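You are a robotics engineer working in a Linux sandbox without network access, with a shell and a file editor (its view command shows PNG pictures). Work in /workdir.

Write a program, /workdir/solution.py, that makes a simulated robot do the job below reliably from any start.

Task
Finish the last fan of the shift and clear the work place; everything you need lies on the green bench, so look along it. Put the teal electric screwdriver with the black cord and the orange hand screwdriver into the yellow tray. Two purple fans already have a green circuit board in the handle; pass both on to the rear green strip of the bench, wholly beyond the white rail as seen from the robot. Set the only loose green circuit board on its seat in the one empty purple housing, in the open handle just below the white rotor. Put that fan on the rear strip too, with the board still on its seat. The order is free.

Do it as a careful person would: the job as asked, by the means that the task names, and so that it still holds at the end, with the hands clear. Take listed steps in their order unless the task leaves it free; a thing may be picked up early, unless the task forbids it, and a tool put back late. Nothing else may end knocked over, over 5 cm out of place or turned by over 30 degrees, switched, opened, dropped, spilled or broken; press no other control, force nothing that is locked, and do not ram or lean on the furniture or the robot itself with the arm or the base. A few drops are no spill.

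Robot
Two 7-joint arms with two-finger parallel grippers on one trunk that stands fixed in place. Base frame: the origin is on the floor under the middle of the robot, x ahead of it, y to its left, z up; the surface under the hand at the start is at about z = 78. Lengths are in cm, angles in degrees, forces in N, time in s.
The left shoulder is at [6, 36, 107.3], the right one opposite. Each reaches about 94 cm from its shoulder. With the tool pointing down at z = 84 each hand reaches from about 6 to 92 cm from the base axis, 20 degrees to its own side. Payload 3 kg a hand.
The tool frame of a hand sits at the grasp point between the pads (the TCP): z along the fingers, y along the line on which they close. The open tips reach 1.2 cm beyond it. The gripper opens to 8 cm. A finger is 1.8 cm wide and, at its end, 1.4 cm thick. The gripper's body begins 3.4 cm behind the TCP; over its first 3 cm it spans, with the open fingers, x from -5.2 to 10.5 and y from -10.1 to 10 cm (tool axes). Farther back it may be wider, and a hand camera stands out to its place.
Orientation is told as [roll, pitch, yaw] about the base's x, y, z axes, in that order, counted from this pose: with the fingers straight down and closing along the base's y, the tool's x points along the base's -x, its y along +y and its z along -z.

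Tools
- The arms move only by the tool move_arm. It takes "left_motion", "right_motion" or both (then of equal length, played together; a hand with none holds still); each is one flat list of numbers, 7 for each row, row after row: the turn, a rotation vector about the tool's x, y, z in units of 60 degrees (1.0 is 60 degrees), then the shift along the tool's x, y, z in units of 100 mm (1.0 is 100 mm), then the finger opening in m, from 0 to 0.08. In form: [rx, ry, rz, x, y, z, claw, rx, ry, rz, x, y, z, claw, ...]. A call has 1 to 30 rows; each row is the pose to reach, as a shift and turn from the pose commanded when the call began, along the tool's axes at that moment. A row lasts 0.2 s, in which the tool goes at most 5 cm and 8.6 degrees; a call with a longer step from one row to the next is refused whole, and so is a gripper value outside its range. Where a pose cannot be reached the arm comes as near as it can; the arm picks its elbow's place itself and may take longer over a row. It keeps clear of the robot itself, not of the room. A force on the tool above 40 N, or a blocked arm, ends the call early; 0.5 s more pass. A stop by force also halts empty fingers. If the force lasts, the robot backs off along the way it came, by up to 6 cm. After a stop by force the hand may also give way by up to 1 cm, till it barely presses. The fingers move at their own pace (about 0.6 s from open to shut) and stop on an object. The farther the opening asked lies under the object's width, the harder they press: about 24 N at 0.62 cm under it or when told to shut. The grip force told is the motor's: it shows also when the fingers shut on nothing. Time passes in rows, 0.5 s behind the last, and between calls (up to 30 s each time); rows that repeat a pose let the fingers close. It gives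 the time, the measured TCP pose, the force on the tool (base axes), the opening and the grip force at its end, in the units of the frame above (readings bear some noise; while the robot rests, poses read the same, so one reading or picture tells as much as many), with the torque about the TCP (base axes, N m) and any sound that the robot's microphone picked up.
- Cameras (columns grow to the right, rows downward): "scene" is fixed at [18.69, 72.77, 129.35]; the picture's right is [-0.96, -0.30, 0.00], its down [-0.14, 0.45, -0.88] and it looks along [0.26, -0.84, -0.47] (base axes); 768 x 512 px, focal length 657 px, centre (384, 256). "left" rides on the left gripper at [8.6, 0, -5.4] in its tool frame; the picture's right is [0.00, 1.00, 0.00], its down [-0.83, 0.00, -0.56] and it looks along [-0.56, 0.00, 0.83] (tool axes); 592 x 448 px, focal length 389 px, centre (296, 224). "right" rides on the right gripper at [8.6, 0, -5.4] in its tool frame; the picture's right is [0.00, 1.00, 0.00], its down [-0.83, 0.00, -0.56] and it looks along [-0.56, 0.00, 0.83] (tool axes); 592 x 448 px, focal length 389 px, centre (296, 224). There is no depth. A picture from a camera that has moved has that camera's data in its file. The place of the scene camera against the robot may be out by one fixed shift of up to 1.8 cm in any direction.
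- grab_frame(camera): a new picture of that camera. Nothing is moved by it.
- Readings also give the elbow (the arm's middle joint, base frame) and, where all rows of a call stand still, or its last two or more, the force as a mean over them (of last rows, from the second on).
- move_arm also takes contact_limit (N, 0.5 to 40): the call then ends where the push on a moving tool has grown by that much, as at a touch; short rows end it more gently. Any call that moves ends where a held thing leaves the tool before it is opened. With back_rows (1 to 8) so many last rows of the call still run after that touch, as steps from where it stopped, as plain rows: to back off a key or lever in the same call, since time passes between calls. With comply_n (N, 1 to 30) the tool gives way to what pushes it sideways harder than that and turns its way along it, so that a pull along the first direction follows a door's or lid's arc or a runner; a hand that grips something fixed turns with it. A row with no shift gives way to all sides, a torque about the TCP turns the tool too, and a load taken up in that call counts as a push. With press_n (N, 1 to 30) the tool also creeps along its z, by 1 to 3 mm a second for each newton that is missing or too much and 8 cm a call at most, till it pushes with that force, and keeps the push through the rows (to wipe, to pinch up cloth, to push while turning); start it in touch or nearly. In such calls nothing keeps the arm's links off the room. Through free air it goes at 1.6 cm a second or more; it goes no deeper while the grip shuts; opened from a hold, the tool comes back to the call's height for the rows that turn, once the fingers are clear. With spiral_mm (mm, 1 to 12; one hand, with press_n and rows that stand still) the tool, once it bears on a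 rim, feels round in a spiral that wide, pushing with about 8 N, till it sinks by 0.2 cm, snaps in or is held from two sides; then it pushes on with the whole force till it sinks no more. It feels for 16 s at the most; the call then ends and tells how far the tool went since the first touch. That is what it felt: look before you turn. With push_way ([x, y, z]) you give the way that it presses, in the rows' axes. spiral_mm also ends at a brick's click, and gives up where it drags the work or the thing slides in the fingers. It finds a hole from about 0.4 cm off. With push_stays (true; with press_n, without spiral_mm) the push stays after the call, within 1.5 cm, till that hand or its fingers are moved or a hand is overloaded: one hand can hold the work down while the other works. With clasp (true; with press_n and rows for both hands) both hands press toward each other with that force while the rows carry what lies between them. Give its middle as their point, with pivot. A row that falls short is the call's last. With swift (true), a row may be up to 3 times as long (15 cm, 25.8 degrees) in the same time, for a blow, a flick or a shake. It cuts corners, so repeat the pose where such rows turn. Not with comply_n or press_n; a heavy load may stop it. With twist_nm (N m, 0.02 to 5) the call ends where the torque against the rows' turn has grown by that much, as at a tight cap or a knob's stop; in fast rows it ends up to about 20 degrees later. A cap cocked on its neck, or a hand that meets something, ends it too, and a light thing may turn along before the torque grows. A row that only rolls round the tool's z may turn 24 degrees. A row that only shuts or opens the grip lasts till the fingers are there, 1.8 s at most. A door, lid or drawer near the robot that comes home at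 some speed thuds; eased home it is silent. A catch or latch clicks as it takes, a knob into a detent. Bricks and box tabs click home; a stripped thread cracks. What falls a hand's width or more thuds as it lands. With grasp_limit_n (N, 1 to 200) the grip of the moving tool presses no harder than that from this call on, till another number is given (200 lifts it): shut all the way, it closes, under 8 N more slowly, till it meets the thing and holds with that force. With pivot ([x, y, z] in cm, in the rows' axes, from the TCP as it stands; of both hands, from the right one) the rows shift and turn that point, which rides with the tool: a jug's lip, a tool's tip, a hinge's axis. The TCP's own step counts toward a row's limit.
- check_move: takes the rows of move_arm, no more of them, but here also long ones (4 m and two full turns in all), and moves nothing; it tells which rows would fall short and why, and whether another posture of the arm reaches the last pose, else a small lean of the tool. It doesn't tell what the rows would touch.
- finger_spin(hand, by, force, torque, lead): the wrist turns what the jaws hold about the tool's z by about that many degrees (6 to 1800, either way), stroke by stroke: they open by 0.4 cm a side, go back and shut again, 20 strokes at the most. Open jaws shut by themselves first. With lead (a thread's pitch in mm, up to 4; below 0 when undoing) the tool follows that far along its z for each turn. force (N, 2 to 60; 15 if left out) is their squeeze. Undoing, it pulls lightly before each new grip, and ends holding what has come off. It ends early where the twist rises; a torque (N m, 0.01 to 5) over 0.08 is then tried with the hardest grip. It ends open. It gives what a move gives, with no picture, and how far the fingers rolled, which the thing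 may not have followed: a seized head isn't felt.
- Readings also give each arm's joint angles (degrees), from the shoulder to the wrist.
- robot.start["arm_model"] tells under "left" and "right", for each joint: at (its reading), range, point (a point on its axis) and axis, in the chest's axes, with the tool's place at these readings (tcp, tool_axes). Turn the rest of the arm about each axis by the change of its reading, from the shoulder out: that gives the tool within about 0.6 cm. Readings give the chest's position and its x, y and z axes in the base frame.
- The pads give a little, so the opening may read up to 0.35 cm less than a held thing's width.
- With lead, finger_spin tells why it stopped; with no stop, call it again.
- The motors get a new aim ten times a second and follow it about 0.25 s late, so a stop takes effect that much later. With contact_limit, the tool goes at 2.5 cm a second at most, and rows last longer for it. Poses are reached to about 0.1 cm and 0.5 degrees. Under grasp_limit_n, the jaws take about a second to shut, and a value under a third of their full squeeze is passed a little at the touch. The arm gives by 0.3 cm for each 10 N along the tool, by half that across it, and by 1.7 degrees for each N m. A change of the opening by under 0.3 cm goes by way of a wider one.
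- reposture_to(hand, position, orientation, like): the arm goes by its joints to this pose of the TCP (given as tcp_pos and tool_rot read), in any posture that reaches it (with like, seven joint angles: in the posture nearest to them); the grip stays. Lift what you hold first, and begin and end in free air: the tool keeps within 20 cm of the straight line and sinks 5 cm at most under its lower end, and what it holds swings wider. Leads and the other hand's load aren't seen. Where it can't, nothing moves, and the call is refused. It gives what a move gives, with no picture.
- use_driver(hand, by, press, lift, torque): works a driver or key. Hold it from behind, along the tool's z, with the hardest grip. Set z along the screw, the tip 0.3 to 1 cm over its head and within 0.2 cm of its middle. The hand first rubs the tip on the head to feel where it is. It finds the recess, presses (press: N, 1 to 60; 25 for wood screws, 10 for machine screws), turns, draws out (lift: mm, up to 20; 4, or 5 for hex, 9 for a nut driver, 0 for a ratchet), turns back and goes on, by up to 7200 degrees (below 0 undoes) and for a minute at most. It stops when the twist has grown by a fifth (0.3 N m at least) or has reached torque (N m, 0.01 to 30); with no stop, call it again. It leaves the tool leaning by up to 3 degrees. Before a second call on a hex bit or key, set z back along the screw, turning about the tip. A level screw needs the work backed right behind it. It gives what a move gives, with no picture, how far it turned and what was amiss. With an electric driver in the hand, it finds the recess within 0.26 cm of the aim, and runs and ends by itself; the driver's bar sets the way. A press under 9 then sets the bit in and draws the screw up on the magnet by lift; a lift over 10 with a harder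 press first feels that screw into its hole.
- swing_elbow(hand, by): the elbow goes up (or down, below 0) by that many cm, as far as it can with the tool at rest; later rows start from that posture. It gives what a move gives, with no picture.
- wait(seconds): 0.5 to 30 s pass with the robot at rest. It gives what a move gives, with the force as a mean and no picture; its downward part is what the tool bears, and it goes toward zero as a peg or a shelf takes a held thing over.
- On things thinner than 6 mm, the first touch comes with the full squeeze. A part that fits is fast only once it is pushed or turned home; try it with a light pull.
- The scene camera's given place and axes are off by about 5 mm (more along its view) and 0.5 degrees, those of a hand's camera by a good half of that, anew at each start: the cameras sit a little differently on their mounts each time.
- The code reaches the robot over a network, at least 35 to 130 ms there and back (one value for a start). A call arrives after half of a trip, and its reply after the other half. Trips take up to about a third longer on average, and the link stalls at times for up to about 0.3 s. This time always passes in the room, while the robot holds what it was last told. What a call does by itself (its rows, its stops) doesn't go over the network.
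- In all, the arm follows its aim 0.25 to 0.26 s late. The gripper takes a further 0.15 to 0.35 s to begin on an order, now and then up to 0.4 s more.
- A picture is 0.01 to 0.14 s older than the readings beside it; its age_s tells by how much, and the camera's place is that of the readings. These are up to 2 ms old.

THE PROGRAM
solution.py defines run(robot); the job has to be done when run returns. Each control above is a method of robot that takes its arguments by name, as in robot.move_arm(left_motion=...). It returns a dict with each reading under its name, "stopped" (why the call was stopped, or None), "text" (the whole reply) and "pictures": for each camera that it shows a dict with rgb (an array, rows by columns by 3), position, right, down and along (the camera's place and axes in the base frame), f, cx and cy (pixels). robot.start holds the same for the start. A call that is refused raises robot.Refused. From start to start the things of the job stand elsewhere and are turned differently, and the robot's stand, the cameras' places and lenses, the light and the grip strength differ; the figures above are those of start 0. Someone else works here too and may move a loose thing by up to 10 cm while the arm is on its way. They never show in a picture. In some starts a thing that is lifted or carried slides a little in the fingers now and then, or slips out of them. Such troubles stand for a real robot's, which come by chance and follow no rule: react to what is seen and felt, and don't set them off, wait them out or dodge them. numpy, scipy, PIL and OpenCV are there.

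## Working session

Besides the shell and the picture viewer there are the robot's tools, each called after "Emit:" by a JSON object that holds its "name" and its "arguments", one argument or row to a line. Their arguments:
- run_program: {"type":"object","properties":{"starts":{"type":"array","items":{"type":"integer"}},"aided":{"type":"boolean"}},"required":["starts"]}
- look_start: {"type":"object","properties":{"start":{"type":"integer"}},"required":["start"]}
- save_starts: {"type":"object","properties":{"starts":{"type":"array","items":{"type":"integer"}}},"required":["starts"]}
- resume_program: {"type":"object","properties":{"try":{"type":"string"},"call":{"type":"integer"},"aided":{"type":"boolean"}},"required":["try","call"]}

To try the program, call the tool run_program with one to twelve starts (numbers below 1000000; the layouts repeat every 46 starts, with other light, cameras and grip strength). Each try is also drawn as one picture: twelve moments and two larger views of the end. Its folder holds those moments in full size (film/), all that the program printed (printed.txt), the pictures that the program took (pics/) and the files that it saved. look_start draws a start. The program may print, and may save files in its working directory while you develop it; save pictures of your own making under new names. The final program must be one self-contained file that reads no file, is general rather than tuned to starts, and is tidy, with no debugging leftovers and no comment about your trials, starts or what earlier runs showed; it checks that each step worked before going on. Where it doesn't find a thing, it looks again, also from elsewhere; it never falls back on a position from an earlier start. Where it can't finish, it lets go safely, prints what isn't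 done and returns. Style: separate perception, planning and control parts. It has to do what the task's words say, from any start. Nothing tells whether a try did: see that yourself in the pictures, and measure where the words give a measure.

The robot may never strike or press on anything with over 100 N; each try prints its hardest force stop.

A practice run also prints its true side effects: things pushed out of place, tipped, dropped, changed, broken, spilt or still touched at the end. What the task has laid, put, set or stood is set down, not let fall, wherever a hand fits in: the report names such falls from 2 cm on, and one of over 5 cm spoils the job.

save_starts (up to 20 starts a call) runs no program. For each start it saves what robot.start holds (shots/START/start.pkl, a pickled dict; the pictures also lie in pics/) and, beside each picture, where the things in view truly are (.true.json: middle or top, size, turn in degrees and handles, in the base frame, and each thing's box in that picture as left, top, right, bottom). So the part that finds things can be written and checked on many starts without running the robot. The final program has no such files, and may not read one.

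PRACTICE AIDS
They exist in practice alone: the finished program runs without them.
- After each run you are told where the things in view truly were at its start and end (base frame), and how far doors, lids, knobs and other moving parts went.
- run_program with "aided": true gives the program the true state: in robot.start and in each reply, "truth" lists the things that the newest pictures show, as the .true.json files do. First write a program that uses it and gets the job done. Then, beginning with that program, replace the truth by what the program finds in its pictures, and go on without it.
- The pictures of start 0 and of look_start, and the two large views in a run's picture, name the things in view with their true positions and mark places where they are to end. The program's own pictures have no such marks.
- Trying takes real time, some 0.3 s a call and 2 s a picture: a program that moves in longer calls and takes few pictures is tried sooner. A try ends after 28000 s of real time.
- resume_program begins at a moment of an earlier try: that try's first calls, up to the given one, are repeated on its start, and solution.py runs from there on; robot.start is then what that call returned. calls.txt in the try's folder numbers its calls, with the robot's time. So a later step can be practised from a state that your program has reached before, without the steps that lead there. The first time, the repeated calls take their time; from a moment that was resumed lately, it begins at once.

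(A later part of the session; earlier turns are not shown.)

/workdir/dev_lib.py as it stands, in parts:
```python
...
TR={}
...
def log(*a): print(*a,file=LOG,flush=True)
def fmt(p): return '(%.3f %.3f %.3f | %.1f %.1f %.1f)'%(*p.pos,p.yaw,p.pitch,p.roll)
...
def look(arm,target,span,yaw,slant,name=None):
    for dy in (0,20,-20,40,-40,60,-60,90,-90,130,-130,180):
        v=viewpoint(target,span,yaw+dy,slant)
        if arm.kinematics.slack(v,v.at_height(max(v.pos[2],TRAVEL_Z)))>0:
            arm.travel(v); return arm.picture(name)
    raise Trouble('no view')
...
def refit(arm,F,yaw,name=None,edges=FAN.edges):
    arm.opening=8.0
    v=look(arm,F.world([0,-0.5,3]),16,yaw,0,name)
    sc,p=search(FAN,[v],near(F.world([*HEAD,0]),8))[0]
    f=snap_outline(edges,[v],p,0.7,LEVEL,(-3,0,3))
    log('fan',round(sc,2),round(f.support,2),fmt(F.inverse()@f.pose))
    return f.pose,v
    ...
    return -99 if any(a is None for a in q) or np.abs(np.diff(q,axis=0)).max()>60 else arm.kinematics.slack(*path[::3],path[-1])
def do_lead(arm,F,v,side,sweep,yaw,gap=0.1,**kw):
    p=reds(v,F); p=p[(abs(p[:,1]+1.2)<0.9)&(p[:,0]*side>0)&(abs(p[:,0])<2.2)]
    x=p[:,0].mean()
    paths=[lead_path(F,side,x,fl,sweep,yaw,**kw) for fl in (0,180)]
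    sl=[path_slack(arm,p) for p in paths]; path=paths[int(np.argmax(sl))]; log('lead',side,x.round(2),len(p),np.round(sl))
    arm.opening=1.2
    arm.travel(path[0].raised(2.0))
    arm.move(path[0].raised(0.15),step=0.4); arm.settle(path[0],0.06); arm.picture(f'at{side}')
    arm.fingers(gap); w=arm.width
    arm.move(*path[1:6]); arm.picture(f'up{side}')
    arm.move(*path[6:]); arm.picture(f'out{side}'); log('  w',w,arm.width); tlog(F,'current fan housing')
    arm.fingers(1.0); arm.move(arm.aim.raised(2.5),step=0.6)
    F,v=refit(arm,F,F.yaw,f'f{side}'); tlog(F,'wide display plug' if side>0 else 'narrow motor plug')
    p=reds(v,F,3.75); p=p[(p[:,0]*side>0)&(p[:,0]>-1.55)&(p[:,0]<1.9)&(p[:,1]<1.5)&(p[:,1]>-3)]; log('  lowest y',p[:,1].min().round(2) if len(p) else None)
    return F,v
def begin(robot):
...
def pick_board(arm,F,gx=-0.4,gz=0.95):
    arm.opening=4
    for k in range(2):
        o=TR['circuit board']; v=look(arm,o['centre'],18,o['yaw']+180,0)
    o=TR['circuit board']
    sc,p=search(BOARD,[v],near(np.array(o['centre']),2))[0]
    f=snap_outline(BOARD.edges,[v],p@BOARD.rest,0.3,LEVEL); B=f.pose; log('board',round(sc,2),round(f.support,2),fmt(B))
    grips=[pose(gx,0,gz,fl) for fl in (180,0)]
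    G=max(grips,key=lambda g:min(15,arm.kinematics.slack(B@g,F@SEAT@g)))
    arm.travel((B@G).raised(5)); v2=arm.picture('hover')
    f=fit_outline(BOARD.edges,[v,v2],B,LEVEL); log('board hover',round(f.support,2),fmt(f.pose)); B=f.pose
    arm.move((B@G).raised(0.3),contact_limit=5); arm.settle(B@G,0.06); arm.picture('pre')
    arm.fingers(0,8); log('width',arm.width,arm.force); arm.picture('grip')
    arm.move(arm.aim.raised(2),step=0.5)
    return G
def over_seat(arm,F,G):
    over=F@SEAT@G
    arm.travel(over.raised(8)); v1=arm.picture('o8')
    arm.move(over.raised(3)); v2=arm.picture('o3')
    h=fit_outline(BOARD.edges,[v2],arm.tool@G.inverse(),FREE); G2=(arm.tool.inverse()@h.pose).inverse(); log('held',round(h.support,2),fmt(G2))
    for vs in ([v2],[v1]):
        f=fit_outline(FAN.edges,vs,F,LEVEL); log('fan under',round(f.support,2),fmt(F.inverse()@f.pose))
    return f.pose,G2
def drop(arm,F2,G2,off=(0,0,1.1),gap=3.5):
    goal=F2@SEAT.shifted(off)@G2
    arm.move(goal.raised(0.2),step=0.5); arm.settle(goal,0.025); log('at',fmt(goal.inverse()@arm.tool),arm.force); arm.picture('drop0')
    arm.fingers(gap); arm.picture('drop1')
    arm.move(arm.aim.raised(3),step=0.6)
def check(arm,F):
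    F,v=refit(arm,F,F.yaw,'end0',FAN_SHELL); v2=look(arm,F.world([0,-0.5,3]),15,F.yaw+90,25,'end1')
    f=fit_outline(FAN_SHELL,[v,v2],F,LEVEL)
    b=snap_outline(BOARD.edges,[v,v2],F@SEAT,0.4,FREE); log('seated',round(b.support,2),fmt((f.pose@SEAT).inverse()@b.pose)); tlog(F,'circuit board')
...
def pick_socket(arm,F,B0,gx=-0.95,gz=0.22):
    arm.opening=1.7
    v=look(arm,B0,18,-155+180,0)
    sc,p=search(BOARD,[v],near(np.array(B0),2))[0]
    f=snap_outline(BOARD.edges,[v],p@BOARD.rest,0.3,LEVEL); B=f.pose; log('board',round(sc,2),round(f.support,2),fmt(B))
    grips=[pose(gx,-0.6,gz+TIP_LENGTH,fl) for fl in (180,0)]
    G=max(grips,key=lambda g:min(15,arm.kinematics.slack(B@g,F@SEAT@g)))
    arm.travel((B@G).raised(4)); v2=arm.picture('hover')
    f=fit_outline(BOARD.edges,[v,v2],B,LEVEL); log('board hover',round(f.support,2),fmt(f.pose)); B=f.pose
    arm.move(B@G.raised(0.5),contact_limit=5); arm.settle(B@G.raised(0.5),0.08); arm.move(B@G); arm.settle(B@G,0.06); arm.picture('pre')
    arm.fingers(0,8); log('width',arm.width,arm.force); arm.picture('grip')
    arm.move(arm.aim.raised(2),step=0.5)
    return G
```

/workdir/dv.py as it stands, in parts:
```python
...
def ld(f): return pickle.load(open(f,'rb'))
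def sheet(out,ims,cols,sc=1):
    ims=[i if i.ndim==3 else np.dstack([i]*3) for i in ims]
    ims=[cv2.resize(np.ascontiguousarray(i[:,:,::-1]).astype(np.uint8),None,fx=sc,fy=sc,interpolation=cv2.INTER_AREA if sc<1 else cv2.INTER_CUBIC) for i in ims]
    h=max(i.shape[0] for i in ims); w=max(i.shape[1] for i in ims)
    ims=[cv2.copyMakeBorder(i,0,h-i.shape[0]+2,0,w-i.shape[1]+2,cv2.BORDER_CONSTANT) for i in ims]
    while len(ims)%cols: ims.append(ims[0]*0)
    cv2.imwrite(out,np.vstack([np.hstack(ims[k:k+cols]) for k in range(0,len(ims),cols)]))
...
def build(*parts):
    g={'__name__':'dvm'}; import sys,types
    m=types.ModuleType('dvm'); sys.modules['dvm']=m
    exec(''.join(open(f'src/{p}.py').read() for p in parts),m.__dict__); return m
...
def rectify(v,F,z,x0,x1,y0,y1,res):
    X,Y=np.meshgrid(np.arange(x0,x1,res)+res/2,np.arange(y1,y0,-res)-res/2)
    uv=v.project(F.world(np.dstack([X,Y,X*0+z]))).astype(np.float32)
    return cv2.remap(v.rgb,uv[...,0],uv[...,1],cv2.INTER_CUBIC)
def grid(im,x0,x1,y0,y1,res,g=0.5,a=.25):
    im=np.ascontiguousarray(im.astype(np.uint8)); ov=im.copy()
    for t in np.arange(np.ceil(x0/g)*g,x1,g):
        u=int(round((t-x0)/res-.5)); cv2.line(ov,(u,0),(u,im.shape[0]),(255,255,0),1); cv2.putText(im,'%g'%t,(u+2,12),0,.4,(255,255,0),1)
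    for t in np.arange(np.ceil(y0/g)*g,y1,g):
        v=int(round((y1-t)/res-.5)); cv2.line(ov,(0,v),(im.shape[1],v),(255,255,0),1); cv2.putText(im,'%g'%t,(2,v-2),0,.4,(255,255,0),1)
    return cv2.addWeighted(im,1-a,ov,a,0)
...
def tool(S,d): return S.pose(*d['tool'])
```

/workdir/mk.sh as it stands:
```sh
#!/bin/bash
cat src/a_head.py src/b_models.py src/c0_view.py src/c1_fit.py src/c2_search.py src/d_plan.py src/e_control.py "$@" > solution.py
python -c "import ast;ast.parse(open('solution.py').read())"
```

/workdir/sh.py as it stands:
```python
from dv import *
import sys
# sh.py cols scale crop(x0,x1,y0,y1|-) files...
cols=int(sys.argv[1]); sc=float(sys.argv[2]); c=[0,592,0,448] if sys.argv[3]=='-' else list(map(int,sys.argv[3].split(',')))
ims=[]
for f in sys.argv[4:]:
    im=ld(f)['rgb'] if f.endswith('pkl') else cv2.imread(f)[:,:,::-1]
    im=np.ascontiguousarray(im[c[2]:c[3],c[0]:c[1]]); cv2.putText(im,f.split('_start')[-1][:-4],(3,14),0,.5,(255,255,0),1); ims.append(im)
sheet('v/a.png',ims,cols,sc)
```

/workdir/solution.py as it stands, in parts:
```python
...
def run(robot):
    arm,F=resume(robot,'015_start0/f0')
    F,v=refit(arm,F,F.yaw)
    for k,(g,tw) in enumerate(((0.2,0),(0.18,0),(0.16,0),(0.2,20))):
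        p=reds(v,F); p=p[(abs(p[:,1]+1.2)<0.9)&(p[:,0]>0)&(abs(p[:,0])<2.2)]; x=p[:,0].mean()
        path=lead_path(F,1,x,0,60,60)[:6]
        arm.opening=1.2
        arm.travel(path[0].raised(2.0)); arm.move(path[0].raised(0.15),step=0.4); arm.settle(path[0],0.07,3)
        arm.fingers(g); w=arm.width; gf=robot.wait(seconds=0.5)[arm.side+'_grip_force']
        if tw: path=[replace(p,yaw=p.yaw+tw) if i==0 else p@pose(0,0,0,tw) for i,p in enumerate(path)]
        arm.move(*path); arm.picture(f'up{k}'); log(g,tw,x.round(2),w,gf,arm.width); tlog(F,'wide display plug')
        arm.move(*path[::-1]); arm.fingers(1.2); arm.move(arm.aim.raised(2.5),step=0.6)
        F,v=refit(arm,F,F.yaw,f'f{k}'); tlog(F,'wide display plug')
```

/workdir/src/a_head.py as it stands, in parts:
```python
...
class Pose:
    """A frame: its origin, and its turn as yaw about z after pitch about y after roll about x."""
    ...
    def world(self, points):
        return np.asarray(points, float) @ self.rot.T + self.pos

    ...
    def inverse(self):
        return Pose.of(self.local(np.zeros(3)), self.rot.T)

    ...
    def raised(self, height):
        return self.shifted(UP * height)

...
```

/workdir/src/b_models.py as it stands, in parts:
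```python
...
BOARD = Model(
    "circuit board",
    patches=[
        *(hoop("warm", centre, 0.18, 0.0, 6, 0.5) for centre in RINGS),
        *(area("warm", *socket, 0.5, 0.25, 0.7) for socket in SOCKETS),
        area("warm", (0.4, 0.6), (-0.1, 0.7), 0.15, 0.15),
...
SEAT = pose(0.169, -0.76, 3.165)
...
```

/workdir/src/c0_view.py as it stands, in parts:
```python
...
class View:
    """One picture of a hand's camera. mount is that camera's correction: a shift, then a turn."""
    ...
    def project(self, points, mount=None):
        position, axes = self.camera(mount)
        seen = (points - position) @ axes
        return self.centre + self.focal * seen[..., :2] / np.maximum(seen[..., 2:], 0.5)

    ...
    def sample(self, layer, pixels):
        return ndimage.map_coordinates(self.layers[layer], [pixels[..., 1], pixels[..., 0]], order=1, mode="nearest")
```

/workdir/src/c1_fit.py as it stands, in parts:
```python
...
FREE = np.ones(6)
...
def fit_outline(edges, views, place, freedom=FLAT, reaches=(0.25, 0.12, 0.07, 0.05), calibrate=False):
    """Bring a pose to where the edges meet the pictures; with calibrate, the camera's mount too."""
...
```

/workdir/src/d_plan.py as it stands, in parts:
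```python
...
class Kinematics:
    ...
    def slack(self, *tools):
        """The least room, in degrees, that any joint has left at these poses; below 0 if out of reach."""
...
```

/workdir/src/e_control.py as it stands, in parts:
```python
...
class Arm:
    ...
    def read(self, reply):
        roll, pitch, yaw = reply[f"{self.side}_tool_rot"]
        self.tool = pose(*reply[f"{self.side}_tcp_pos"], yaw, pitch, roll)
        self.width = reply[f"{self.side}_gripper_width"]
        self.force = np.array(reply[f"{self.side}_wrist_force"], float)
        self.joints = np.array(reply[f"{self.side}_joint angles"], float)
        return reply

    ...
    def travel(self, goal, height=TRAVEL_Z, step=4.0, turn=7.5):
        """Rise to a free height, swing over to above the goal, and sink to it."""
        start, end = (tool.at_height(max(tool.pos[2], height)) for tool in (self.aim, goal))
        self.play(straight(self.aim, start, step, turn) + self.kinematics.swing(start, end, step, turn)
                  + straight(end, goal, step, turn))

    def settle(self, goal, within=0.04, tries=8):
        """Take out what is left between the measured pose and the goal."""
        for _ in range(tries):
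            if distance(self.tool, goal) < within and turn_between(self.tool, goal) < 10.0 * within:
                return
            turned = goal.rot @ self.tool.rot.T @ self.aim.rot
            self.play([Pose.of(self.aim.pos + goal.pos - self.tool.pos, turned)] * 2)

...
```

Emit:
{"name": "resume_program", "arguments": {
  "try": "015_start0",
  "call": 14,
  "aided": true
}}

```text
start 0: the program ran to its end; ended at 125 s after 51 calls; force stops 0; side effects: none; picture: runs/017_start0/film.png
truly, at the start (base frame, cm): electric screwdriver middle [29.7, -26.0, 79.9], turned 7.0 degrees; yellow tray middle [50.8, -39.7, 80.0], turned -91.0 degrees; hand screwdriver middle [47.1, 21.3, 79.5], turned -76.0 degrees; right finished fan housing middle [63.0, 18.7, 81.3], turned -93.0 degrees; rear bench strip top [84.0, 1.0, 78.0], turned -90.0 degrees; left finished fan housing middle [63.0, 28.0, 81.3], turned -96.0 degrees; circuit board middle [56.3, -17.8, 78.4], turned -155.0 degrees; current fan board seat top [37.2, -0.2, 80.8], turned 56.0 degrees; current fan housing middle [36.5, -0.1, 80.5], turned 56.0 degrees; display lead middle [61.3, 18.0, 82.4]; motor lead middle [62.2, 20.5, 82.6]; wide display plug middle [58.3, 18.7, 81.6], turned 57.0 degrees; fitted circuit board middle [62.3, 18.5, 82.1], turned -93.0 degrees; narrow motor plug middle [60.6, 21.5, 81.5], turned -93.0 degrees; display lead middle [62.0, 26.2, 82.6]; wide display plug middle [60.3, 25.6, 81.5], turned -96.0 degrees
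truly, at the end (base frame, cm): electric screwdriver middle [29.7, -26.0, 79.9], turned 7.0 degrees; yellow tray middle [50.8, -39.7, 80.0], turned -91.0 degrees; hand screwdriver middle [47.1, 21.3, 79.5], turned -76.0 degrees; right finished fan housing middle [63.0, 18.7, 81.3], turned -93.0 degrees; rear bench strip top [84.0, 1.0, 78.0], turned -90.0 degrees; left finished fan housing middle [63.0, 28.0, 81.3], turned -96.0 degrees; current fan board seat top [37.5, 0.5, 80.8], turned 61.0 degrees; current fan housing middle [36.8, 0.6, 80.5], turned 61.0 degrees; display lead middle [38.7, 0.7, 81.8]; wide display plug middle [41.2, -0.5, 81.0], turned -26.0 degrees; motor lead middle [37.5, -1.3, 81.6]; current fan rotor middle [32.6, 3.0, 82.0], turned to -1.7 degrees (shut 0.0, open 360.0); narrow motor plug middle [40.3, -2.6, 80.8], turned 157.0 degrees; screw tray middle [43.2, -14.9, 79.5], turned -100.0 degrees; screwdriver bit middle [28.6, -13.2, 79.9], turned to -0.0 degrees (shut 0.0, open 360.0); torque ring middle [29.0, -16.2, 79.9], turned to 45.0 degrees (shut 0.0, open 180.0)
truly, parts that move: torque ring turns from 0 (shut) to 180 (open) degrees: 45 at the start, 45 to 45 on the way, 45 at the end; screwdriver bit turns from 0 (shut) to 360 (open) degrees: -0 at the start, -0 to -0 on the way, -0 at the end; start lever turns from 0 (shut) to 8 (open) degrees: -0 at the start, -0 to -0 on the way, -0 at the end; current fan rotor turns from 0 (shut) to 360 (open) degrees: -0 at the start, -1.7 to 0.3 on the way, -1.7 at the end
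```

```bash
cd /workdir; cat runs/017_start0/log.txt; python sh.py 4 1.0 146,446,100,448 runs/017_start0/{up0,up1,up2,up3}.pkl
```

```text
fan 0.97 0.98 (-0.081 -0.022 -0.008 | -0.2 0.0 0.0)
0.2 0 1.07 0.17 0.0 0.17
   T wide display plug [ 1.2  -4.29  4.11] -95 17 [81.7, 82.5]
fan 0.97 0.98 (0.182 -0.111 -0.021 | 1.2 0.0 0.0)
   T wide display plug [ 0.96 -4.43  2.93] -96 1 [80.5, 81.2]
0.18 0 1.09 0.16 0.4 0.16
   T wide display plug [ 1.18 -4.4   4.63] -96 4 [82.2, 82.9]
fan 0.97 0.97 (0.103 -0.012 0.003 | 0.5 0.0 0.0)
   T wide display plug [ 0.9  -4.37  2.93] -96 0 [80.5, 81.2]
0.16 0 1.1 0.18 0.0 0.18
   T wide display plug [ 1.21 -4.29  4.43] -95 3 [82.0, 82.7]
fan 0.96 0.97 (0.126 -0.001 0.004 | 2.2 0.0 0.0)
   T wide display plug [ 0.92 -4.33  2.92] -97 0 [80.5, 81.2]
0.2 20 1.11 0.29 0.1 0.17
   T wide display plug [ 2.06 -3.89  4.32] -87 6 [81.9, 82.7]
fan 0.88 0.55 (0.306 -0.323 -0.060 | 0.7 0.0 0.0)
   T wide display plug [ 1.36 -3.79  3.08] -86 41 [80.5, 81.6]
```

View /workdir/v/a.png

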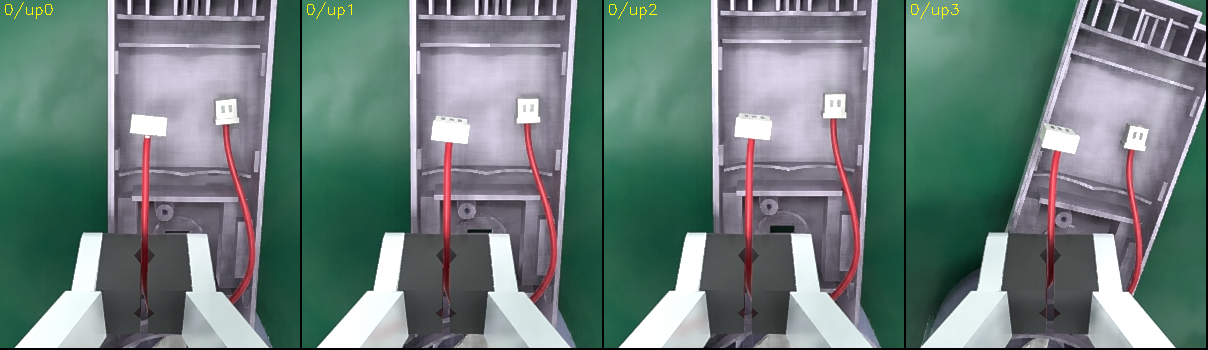

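```bash
cd /workdir; python - <<'E'
s=open('dev_lib.py').read()
s=s.replace("gap=0.1,**kw","gap=0.18,**kw").replace("lift=22","lift=27")
s=s.replace("arm.settle(path[0],0.06)","arm.settle(path[0],0.07,3)")
s=s.replace("v=look(arm,B0,18,-155+180,0)","v=look(arm,B0,18,TR['circuit board']['yaw']+180,0); B0=TR['circuit board']['centre']; v=look(arm,B0,18,TR['circuit board']['yaw']+180,0)")
s=s.replace("G=max(grips,key=lambda g:min(15,arm.kinematics.slack(B@g,F@SEAT@g)))\n    arm.travel((B@G).raised(4))","G=max(grips,key=lambda g:min(0,arm.kinematics.slack(B@g,F@SEAT@g)))\n    arm.travel((B@G).raised(4))")
s=s.replace("h=fit_outline(BOARD.edges,[v2],arm.tool@G.inverse(),FREE); G2=(arm.tool.inverse()@h.pose).inverse(); log('held',round(h.support,2),fmt(G2))",
"h=fit_outline(BOARD.edges,[v2],arm.tool@G.inverse(),np.array([1,1,1,0,1,0])); G2=(arm.tool.inverse()@h.pose).inverse(); log('held',round(h.support,2),fmt(G2),fmt(G)); G2=G")
open('dev_lib.py','w').write(s)
E
cat > dev_x.py <<'E'
def run(robot):
    arm,F=begin(robot)
    F,v=refit(arm,F,F.yaw,'f0')
    F,v=do_lead(arm,F,v,1,105,85,pull=0.1)
    F,v=do_lead(arm,F,v,-1,60,60)
    G=pick_socket(arm,F,TR['circuit board']['centre'])
    F2,G2=over_seat(arm,F,G)
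    drop(arm,F2,G2,(0,0,0.08),1.5); check(arm,F)
E
./mk.sh dev_lib.py dev_x.py
```

```text
(no output)
```

Emit:
{"name": "run_program", "arguments": {
  "starts": [0,2,3],
  "aided": true
}}

```text
start 0: the program ran to its end; ended at 143 s after 89 calls; force stops 0; side effects: none; picture: runs/018_start0/film.png
truly, at the start (base frame, cm): electric screwdriver middle [29.7, -26.0, 79.9], turned 7.0 degrees; yellow tray middle [50.8, -39.7, 80.0], turned -91.0 degrees; hand screwdriver middle [47.1, 21.3, 79.5], turned -76.0 degrees; right finished fan housing middle [63.0, 18.7, 81.3], turned -93.0 degrees; rear bench strip top [84.0, 1.0, 78.0], turned -90.0 degrees; left finished fan housing middle [63.0, 28.0, 81.3], turned -96.0 degrees; circuit board middle [56.3, -17.8, 78.4], turned -155.0 degrees; current fan board seat top [37.2, -0.2, 80.8], turned 56.0 degrees; current fan housing middle [36.5, -0.1, 80.5], turned 56.0 degrees; display lead middle [61.3, 18.0, 82.4]; motor lead middle [62.2, 20.5, 82.6]; wide display plug middle [58.3, 18.7, 81.6], turned 57.0 degrees; fitted circuit board middle [62.3, 18.5, 82.1], turned -93.0 degrees; narrow motor plug middle [60.6, 21.5, 81.5], turned -93.0 degrees; display lead middle [62.0, 26.2, 82.6]; wide display plug middle [60.3, 25.6, 81.5], turned -96.0 degrees
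truly, at the end (base frame, cm): electric screwdriver middle [29.7, -26.0, 79.9], turned 7.0 degrees; yellow tray middle [50.8, -39.7, 80.0], turned -91.0 degrees; hand screwdriver middle [47.1, 21.3, 79.5], turned -76.0 degrees; right finished fan housing middle [63.0, 18.7, 81.3], turned -93.0 degrees; rear bench strip top [84.0, 1.0, 78.0], turned -90.0 degrees; left finished fan housing middle [63.0, 28.0, 81.3], turned -96.0 degrees; circuit board middle [36.3, -0.3, 81.4], turned 47.0 degrees; current fan board seat top [36.4, -0.2, 80.8], turned 46.0 degrees; current fan housing middle [35.7, 0.1, 80.5], turned 46.0 degrees; display lead middle [37.6, 2.4, 82.1]; motor lead middle [34.1, -2.1, 81.8]; current fan rotor middle [32.3, 3.4, 82.0], turned to 7.2 degrees (shut 0.0, open 360.0); wide display plug middle [40.2, 3.1, 81.1], turned -48.0 degrees; narrow motor plug middle [34.7, -4.7, 80.4], turned -3.0 degrees; screwdriver bit middle [28.6, -13.2, 79.9], turned to -0.0 degrees (shut 0.0, open 360.0); screw tray middle [43.2, -14.9, 79.5], turned -100.0 degrees
truly, parts that move: torque ring turns from 0 (shut) to 180 (open) degrees: 45 at the start, 45 to 45 on the way, 45 at the end; screwdriver bit turns from 0 (shut) to 360 (open) degrees: -0 at the start, -0 to -0 on the way, -0 at the end; start lever turns from 0 (shut) to 8 (open) degrees: -0 at the start, -0 to -0 on the way, -0 at the end; current fan rotor turns from 0 (shut) to 360 (open) degrees: -0 at the start, -0.5 to 7.4 on the way, 7.2 at the end

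start 2: the program ran to its end; ended at 140 s after 85 calls; force stops 0; side effects: none; picture: runs/018_start2/film.png
truly, at the start (base frame, cm): electric screwdriver middle [34.8, -25.9, 79.9], turned 7.0 degrees; yellow tray middle [54.6, -41.8, 80.0], turned -10.0 degrees; hand screwdriver middle [55.1, 30.9, 79.5], turned 89.0 degrees; right finished fan housing middle [68.0, 18.7, 81.3], turned -93.0 degrees; rear bench strip top [89.0, 1.0, 78.0], turned -90.0 degrees; left finished fan housing middle [68.0, 28.0, 81.3], turned -96.0 degrees; circuit board middle [60.7, -1.1, 78.4], turned -145.0 degrees; current fan board seat top [47.3, 3.2, 80.8], turned 132.0 degrees; current fan housing middle [47.0, 2.5, 80.5], turned 132.0 degrees; screw middle [46.5, -17.0, 80.1], turned -32.0 degrees; screw middle [46.6, -16.4, 80.1], turned -70.0 degrees; screw middle [46.7, -15.8, 80.1], turned -48.0 degrees; screw middle [46.8, -15.2, 80.1], turned -28.0 degrees; screw middle [47.0, -14.6, 80.1], turned -29.0 degrees; screw middle [46.3, -14.5, 80.1], turned -57.0 degrees; screw middle [47.1, -14.0, 80.1], turned -23.0 degrees
truly, at the end (base frame, cm): electric screwdriver middle [34.8, -25.9, 79.9], turned 7.0 degrees; yellow tray middle [54.6, -41.8, 80.0], turned -10.0 degrees; hand screwdriver middle [55.1, 30.9, 79.5], turned 89.0 degrees; right finished fan housing middle [68.0, 18.7, 81.3], turned -93.0 degrees; rear bench strip top [89.0, 1.0, 78.0], turned -90.0 degrees; left finished fan housing middle [68.0, 28.0, 81.3], turned -96.0 degrees; circuit board middle [47.1, 2.6, 81.5], turned 131.0 degrees; current fan board seat top [47.1, 2.7, 80.8], turned 132.0 degrees; current fan housing middle [46.8, 2.0, 80.5], turned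 132.0 degrees; motor lead middle [48.7, -0.1, 81.8]; display lead middle [46.7, 4.0, 81.5]; current fan rotor middle [43.2, -1.2, 82.0], turned to 6.3 degrees (shut 0.0, open 360.0); wide display plug middle [48.8, 5.8, 81.3], turned 44.0 degrees; narrow motor plug middle [51.2, -0.1, 80.3], turned 6.0 degrees; screw middle [43.4, -12.8, 80.1], turned -55.0 degrees; screw middle [42.8, -12.6, 80.1], turned -86.0 degrees
truly, parts that move: current fan rotor turns from 0 (shut) to 360 (open) degrees: 0 at the start, -2.2 to 6.8 on the way, 6.3 at the end; screwdriver bit turns from 0 (shut) to 360 (open) degrees: -0 at the start, -0 to -0 on the way, -0 at the end; torque ring turns from 0 (shut) to 180 (open) degrees: 45 at the start, 45 to 45 on the way, 45 at the end; start lever turns from 0 (shut) to 8 (open) degrees: -0 at the start, -0 to -0 on the way, -0 at the end; direction switch slides from 0 (shut) to 14 (open) mm: 0 at the start, 0 to 0 on the way, 0 at the end; right finished fan rotor turns from 0 (shut) to 360 (open) degrees: -0 at the start, -0 to -0 on the way, -0 at the end; left finished fan rotor turns from 0 (shut) to 360 (open) degrees: -0 at the start, -0 to -0 on the way, -0 at the end

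start 3: the program ran to its end; ended at 123 s after 77 calls; force stops 0; side effects: none; picture: runs/018_start3/film.png
truly, at the start (base frame, cm): electric screwdriver middle [29.8, -25.9, 79.9], turned 7.0 degrees; yellow tray middle [51.9, -39.9, 80.0], turned 171.0 degrees; hand screwdriver middle [42.9, 17.9, 79.5], turned -84.0 degrees; right finished fan housing middle [63.0, 18.7, 81.3], turned -93.0 degrees; rear bench strip top [84.0, 1.0, 78.0], turned -90.0 degrees; left finished fan housing middle [63.0, 28.0, 81.3], turned -96.0 degrees; circuit board middle [53.5, 0.7, 78.4], turned 171.0 degrees; current fan board seat top [34.1, 1.1, 80.8], turned -91.0 degrees; current fan housing middle [34.8, 1.4, 80.5], turned -91.0 degrees; display lead middle [62.0, 26.3, 82.6]; narrow motor plug middle [58.4, 28.6, 81.6], turned 4.0 degrees; motor lead middle [61.4, 28.7, 82.4]; motor lead middle [62.2, 20.5, 82.6]; wide display plug middle [58.3, 18.7, 81.6], turned 57.0 degrees; wide display plug middle [60.3, 25.7, 81.5], turned -96.0 degrees; display lead middle [61.3, 18.0, 82.4]
truly, at the end (base frame, cm): electric screwdriver middle [29.8, -25.9, 79.9], turned 7.0 degrees; yellow tray middle [51.9, -39.9, 80.0], turned 171.0 degrees; hand screwdriver middle [42.9, 17.9, 79.5], turned -84.0 degrees; right finished fan housing middle [63.0, 18.7, 81.3], turned -93.0 degrees; rear bench strip top [84.0, 1.0, 78.0], turned -90.0 degrees; left finished fan housing middle [63.0, 28.0, 81.3], turned -96.0 degrees; circuit board middle [36.6, 11.1, 78.4], turned -92.0 degrees; current fan board seat top [26.3, 2.7, 80.8], turned -139.0 degrees; current fan housing middle [26.9, 2.5, 80.5], turned -139.0 degrees; narrow motor plug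 middle [29.3, 6.0, 79.8], turned -176.0 degrees; motor lead middle [29.0, 3.9, 81.8]; current fan rotor middle [30.1, -1.2, 82.0], turned to 16.0 degrees (shut 0.0, open 360.0); display lead middle [25.0, 2.9, 81.8]; wide display plug middle [23.4, 5.0, 80.9], turned 130.0 degrees; wide display plug middle [58.3, 18.7, 81.6], turned 57.0 degrees; display lead middle [61.3, 18.0, 82.4]
truly, parts that move: torque ring turns from 0 (shut) to 180 (open) degrees: 45 at the start, 45 to 45 on the way, 45 at the end; start lever turns from 0 (shut) to 8 (open) degrees: -0 at the start, -0 to -0 on the way, -0 at the end; current fan rotor turns from 0 (shut) to 360 (open) degrees: 0 at the start, -2.1 to 18.6 on the way, 16 at the end; screwdriver bit turns from 0 (shut) to 360 (open) degrees: -0 at the start, -0 to -0 on the way, -0 at the end; direction switch slides from 0 (shut) to 14 (open) mm: 0 at the start, 0 to 0 on the way, 0 at the end; right finished fan rotor turns from 0 (shut) to 360 (open) degrees: -0 at the start, -0 to -0 on the way, -0 at the end
```

```bash
cd /workdir; tail -n 40 runs/018_start{0,2,3}/log.txt; python sh.py 6 0.57 116,476,88,448 runs/018_start{0,2,3}/{out1,f1,at-1,out-1,f-1,o8}.pkl runs/018_start{0,2}/{drop0,drop1,end0}.pkl
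```

```text
==> runs/018_start0/log.txt <==
cal [0.99, 0.95, 0.96, 0.97] 0.96 [0.1  0.18 0.03 0.08 0.04 0.02]
fan 0.95 0.97 (0.008 0.013 0.005 | -0.0 0.0 0.0)
lead 1 1.06 274 [-99 -99]
  w 0.2 0.2
   T current fan housing [0.4  0.45 2.5 ] 3 0 [78.0, 83.0]
fan 0.98 0.96 (0.222 0.621 -0.034 | 3.4 0.0 0.0)
   T wide display plug [ 5.42 -1.01  3.33] -106 5 [80.9, 81.7]
  lowest y 0.75
lead -1 -1.75 248 [ 22. -99.]
  w 0.2 0.2
   T current fan housing [-0.42 -0.18  2.53] -12 0 [78.0, 83.0]
fan 0.97 0.98 (-0.506 -0.109 0.043 | -12.8 0.0 0.0)
   T narrow motor plug [-4.   -2.7   2.49] -49 1 [80.2, 80.9]
  lowest y 0.74
board 0.98 0.99 (56.445 -17.923 78.511 | -155.5 12.0 0.0)
board hover 0.93 (56.438 -17.904 78.451 | -155.3 12.0 0.0)
width 0.91 [-1.6  1.3  3.2]
held 0.37 (-1.139 -0.473 1.241 | -180.0 1.8 0.0) (-0.950 -0.600 1.420 | 180.0 0.0 0.0)
fan under 0.81 (-0.002 -0.012 0.052 | 0.2 0.0 0.0)
fan under 0.98 (0.052 0.015 0.018 | -0.0 0.0 0.0)
at (-0.017 -0.047 -0.016 | 0.2 -0.1 0.3) [ 0.3 -1.2  2.1]
fan 0.96 0.99 (-0.054 0.246 0.025 | -1.1 0.0 0.0)
seated 0.9 (-0.164 0.018 0.181 | 1.4 5.8 0.1)
   T circuit board [ 0.23 -0.64  3.36] 2 6 [80.7, 82.0]

==> runs/018_start2/log.txt <==
cal [1.0, 0.99, 0.98, 0.97] 0.92 [-0.23  0.25  0.23 -0.02  0.33  0.12]
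fan 0.96 0.99 (-0.032 -0.034 -0.009 | 0.0 0.0 0.0)
lead 1 1.06 263 [ 35. -99.]
  w 0.17 0.18
   T current fan housing [-0.01  0.11  2.51] 2 0 [78.0, 83.0]
fan 0.95 0.98 (-0.169 0.339 -0.009 | 1.6 0.0 0.0)
   T wide display plug [ 0.88 -4.4   2.92] -96 14 [80.5, 81.3]
  lowest y -3.0
lead -1 -1.75 288 [32. -2.]
  w 0.18 0.18
   T current fan housing [-0.06 -0.03  2.52] -2 0 [78.0, 83.0]
fan 0.96 0.98 (-0.055 -0.025 0.030 | -1.9 0.0 0.0)
   T narrow motor plug [-4.65 -1.89  2.39] -126 3 [80.0, 80.7]
  lowest y 0.8
board 0.98 0.99 (60.863 -0.946 78.480 | -144.4 12.0 0.0)
board hover 0.97 (60.874 -0.962 78.522 | -144.3 12.0 0.0)
width 0.95 [ 0.6  0.1 -0.5]
held 0.65 (-0.710 -0.620 1.572 | 180.0 -3.2 0.0) (-0.950 -0.600 1.420 | 180.0 0.0 0.0)
fan under 0.68 (-0.073 0.112 0.070 | 0.1 0.0 0.0)
fan under 0.96 (-0.047 0.079 0.044 | 0.0 0.0 0.0)
at (0.073 -0.039 0.030 | -0.2 0.0 0.1) [0.9 0.6 1.1]
fan 0.95 0.99 (0.003 0.202 0.021 | 0.5 0.0 0.0)
seated 0.91 (-0.076 -0.019 0.249 | -0.8 -5.2 -0.3)
   T circuit board [ 0.22 -0.69  3.47] -1 7 [80.8, 82.1]

==> runs/018_start3/log.txt <==
cal [0.97, 0.97, 0.97, 0.94] 0.9 [-0.08 -0.07 -0.29  0.18 -0.08 -0.02]
fan 0.88 0.97 (0.016 -0.011 -0.003 | 0.0 0.0 0.0)
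lead 1 1.06 256 [21. 21.]
  w 0.21 0.19
   T current fan housing [0.05 0.16 2.5 ] 2 0 [78.0, 83.0]
fan 0.99 0.96 (-0.098 0.426 -0.033 | 3.2 0.0 0.0)
   T wide display plug [ 1.19 -4.21  2.94] -89 56 [80.5, 81.3]
  lowest y -2.98
lead -1 -1.77 246 [18. 13.]
  w 0.21 0.21
   T current fan housing [0.04 0.03 2.54] -2 0 [78.0, 83.0]
fan 0.45 0.0 (-9.850 2.772 0.036 | -8.2 0.0 0.0)
   T narrow motor plug [10.92 -4.34  9.  ] -86 6 [86.7, 87.4]
  lowest y None
board 0.98 0.99 (53.662 0.708 78.535 | 171.1 12.0 0.0)
board hover 0.92 (53.663 0.706 78.471 | 170.9 12.0 0.0)
width 0.95 [-0.1  0.3  0.5]
held 0.31 (1.529 -0.602 -0.001 | -0.0 -9.8 0.0) (-0.950 -0.600 1.420 | 0.0 0.0 0.0)
fan under 0.01 (0.307 -0.019 0.096 | -2.9 0.0 0.0)
fan under 0.0 (0.000 -0.000 0.000 | 0.0 0.0 0.0)
at (0.018 -0.015 -0.025 | -0.1 0.1 0.3) [ 0.8 -1.   0.5]
fan 0.42 0.08 (0.192 -1.410 -0.379 | 15.9 0.0 0.0)
seated 0.26 (0.261 -0.037 0.094 | -1.3 1.9 -0.2)
   T circuit board [0.3  0.28 0.78] -12 12 [77.6, 79.3]
```

View /workdir/v/a.png

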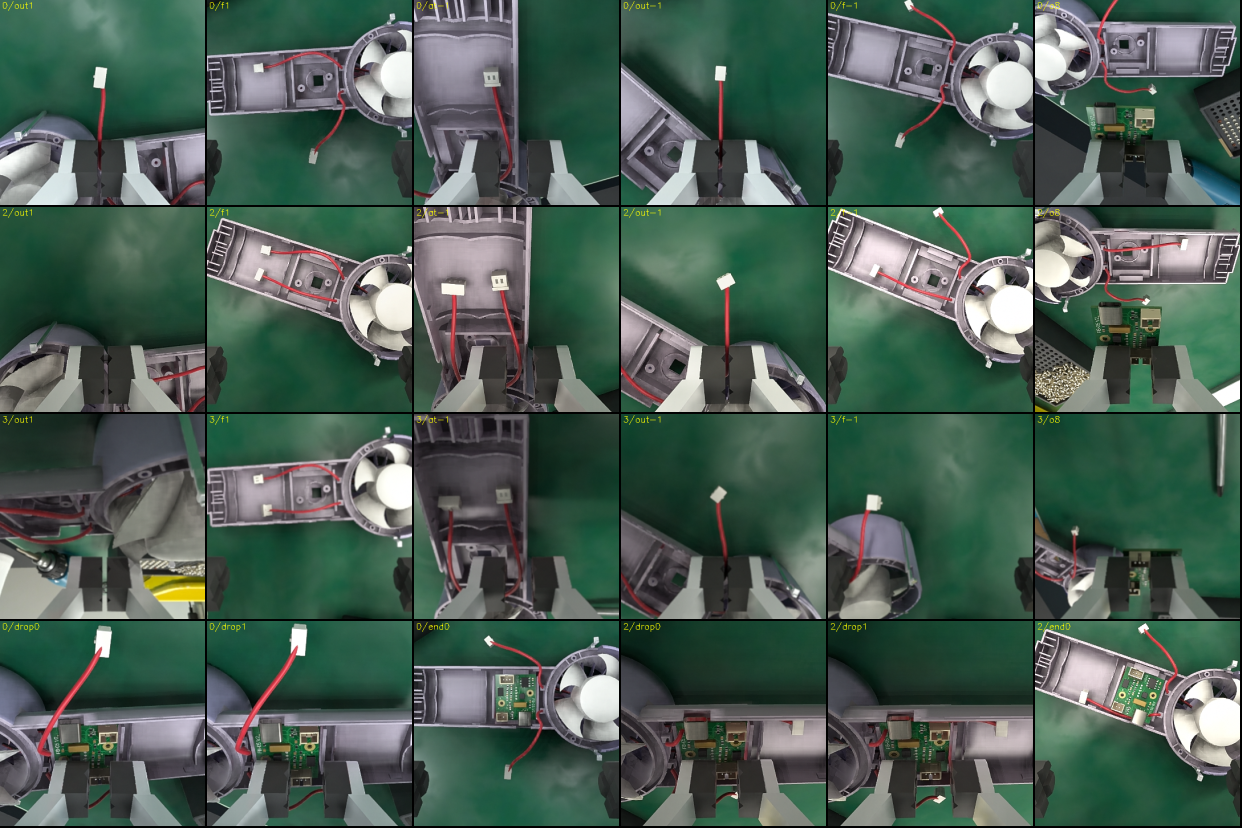

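```bash
cd /workdir; python - <<'E'
from dv import *
S=build('a_head','b_models','c0_view','c1_fit')
ims=[]
for f in ('018_start3/f-1','015_start2/f-1','018_start3/out-1','018_start2/out-1'):
    d=ld(f'runs/{f}.pkl'); t=tool(S,d)
    print(f,d['width'])
    for o in d['truth']:
        if 'motor' in o['name'] and np.linalg.norm(o['centre']-t.pos)<12: print('  ',o['name'],((o['centre']-t.pos)@t.tool_axes).round(2),[((np.array(c)-t.pos)@t.tool_axes).round(2) for c in o.get('corners',[])])
    ims.append(cv2.resize(d['rgb'][200:448,0:300] if 'f-1' in f else d['rgb'][200:448,146:446],None,fx=2,fy=2,interpolation=cv2.INTER_CUBIC))
sheet('v/a.png',[np.clip(i*1.5,0,255) for i in ims],2)
E
```

```text
018_start3/f-1 8.01
   motor lead [ 0.36 -3.81  1.5 ] [array([ 2.88, -2.72,  2.37]), array([ 2.88, -2.72,  2.37]), array([-0.95, -5.43,  1.94]), array([-0.98, -4.16,  0.83])]
   narrow motor plug [ 2.71 -2.62  2.61] []
015_start2/f-1 8.01
   motor lead [ 0.44 -4.19  1.64] [array([ 2.75, -3.76,  2.97]), array([-1.1 , -5.81,  1.57]), array([-0.88, -4.22,  0.86]), array([ 2.75, -3.76,  2.97])]
   narrow motor plug [ 2.56 -3.72  3.08] []
018_start3/out-1 0.21
   motor lead [ 0.32 -0.3   1.5 ] [array([-2.36, -0.94,  1.14]), array([ 2.92, -0.33,  2.93]), array([ 2.92, -0.33,  2.93]), array([-2.36, -0.94,  1.14])]
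   narrow motor plug [ 2.83 -0.33  3.11] []
018_start2/out-1 0.18
   motor lead [ 0.41 -0.17  1.44] [array([3.11, 0.03, 2.48]), array([-2.21, -1.02,  1.23]), array([-2.21, -1.02,  1.23]), array([3.11, 0.03, 2.48])]
   narrow motor plug [3.02 0.03 2.65] []
```

View /workdir/v/a.png

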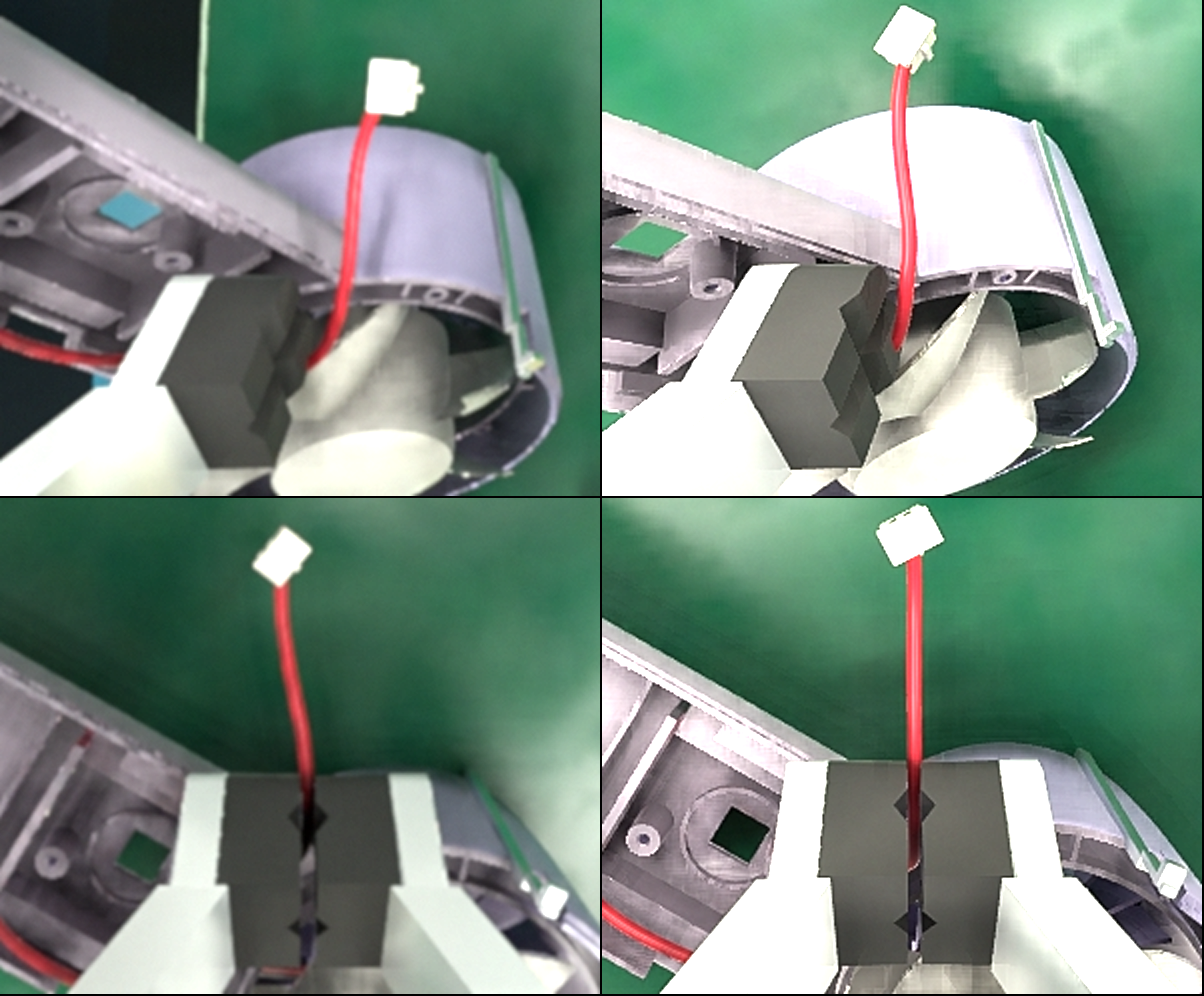

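```bash
cd /workdir; cat > t17.py <<'E'
from dv import *
S=build('a_head','b_models','c0_view','c1_fit')
cal=ld('cal.pkl'); data=[]
for (r,side),(p,yaw,m) in list(cal.items()):
    if abs(m).max()>1.2: continue
    for f in sorted(glob.glob(f'{r}/fan_{side}?.pkl')):
        d=ld(f); data.append((S.View(d,m,d['width']),S.Pose(p,yaw)))
print(len(data))
xs=np.arange(-2.3,1.6,.02); zs=np.arange(2.4,4.6,.02)
out={1:[],-1:[]}
for y in np.arange(1.05,-4.3,-0.3):
    X,Z=np.meshgrid(xs,zs); P=np.dstack([X,X*0+y,Z])
    s=np.mean([v.sample('red',v.project(F.world(P))) for v,F in data],0)
    t=''
    for side in (-1,1):
        w=np.clip(s*(X*side>0)-0.85*(s*(X*side>0)).max(),0,1); c=((w*X).sum()/w.sum(),(w*Z).sum()/w.sum()); out[side].append((c[0],y,c[1])); t+='  x %.2f z %.2f (%.2f)'%(*c,(s*(X*side>0)).max())
    print('y %.2f'%y,t)
pickle.dump(out,open('leads.pkl','wb'))
a=(-2.6,2.6,-3,1.8,0.009)
ims=[grid(np.clip(np.mean([rectify(v,F,z,*a) for v,F in data],0)*1.8-130,0,255),*a,a=.15) for z in (2.8,3.06,3.36,3.62)]
sheet('v/a.png',ims,2)
E
python t17.py
```

```text
88
y 1.05   x -0.74 z 3.76 (1.00)  x 0.91 z 3.69 (0.99)
y 0.75   x -1.01 z 4.02 (1.00)  x 0.96 z 3.61 (1.00)
y 0.45   x -1.26 z 4.11 (1.00)  x 0.98 z 3.64 (1.00)
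y 0.15   x -1.46 z 4.15 (1.00)  x 1.01 z 3.65 (1.00)
y -0.15   x -1.63 z 4.10 (1.00)  x 1.03 z 3.70 (1.00)
y -0.45   x -1.73 z 4.06 (1.00)  x 1.06 z 3.69 (1.00)
y -0.75   x -1.80 z 3.88 (1.00)  x 1.08 z 3.65 (1.00)
y -1.05   x -1.83 z 3.67 (1.00)  x 1.10 z 3.60 (1.00)
y -1.35   x -1.80 z 3.70 (1.00)  x 1.12 z 3.55 (1.00)
y -1.65   x -1.74 z 3.81 (1.00)  x 1.11 z 3.50 (1.00)
y -1.95   x -1.66 z 3.77 (1.00)  x 1.10 z 3.46 (1.00)
y -2.25   x -1.60 z 3.59 (1.00)  x 1.07 z 3.34 (1.00)
y -2.55   x -1.50 z 3.45 (1.00)  x 1.05 z 3.26 (1.00)
y -2.85   x -1.40 z 3.29 (1.00)  x 1.00 z 3.27 (1.00)
y -3.15   x -1.31 z 3.12 (1.00)  x 0.96 z 3.24 (1.00)
y -3.45   x -1.23 z 3.01 (1.00)  x 0.92 z 3.17 (1.00)
y -3.75   x -1.17 z 2.97 (1.00)  x 0.90 z 3.03 (1.00)
y -4.05   x -1.13 z 2.86 (1.00)  x 0.88 z 2.86 (1.00)
```

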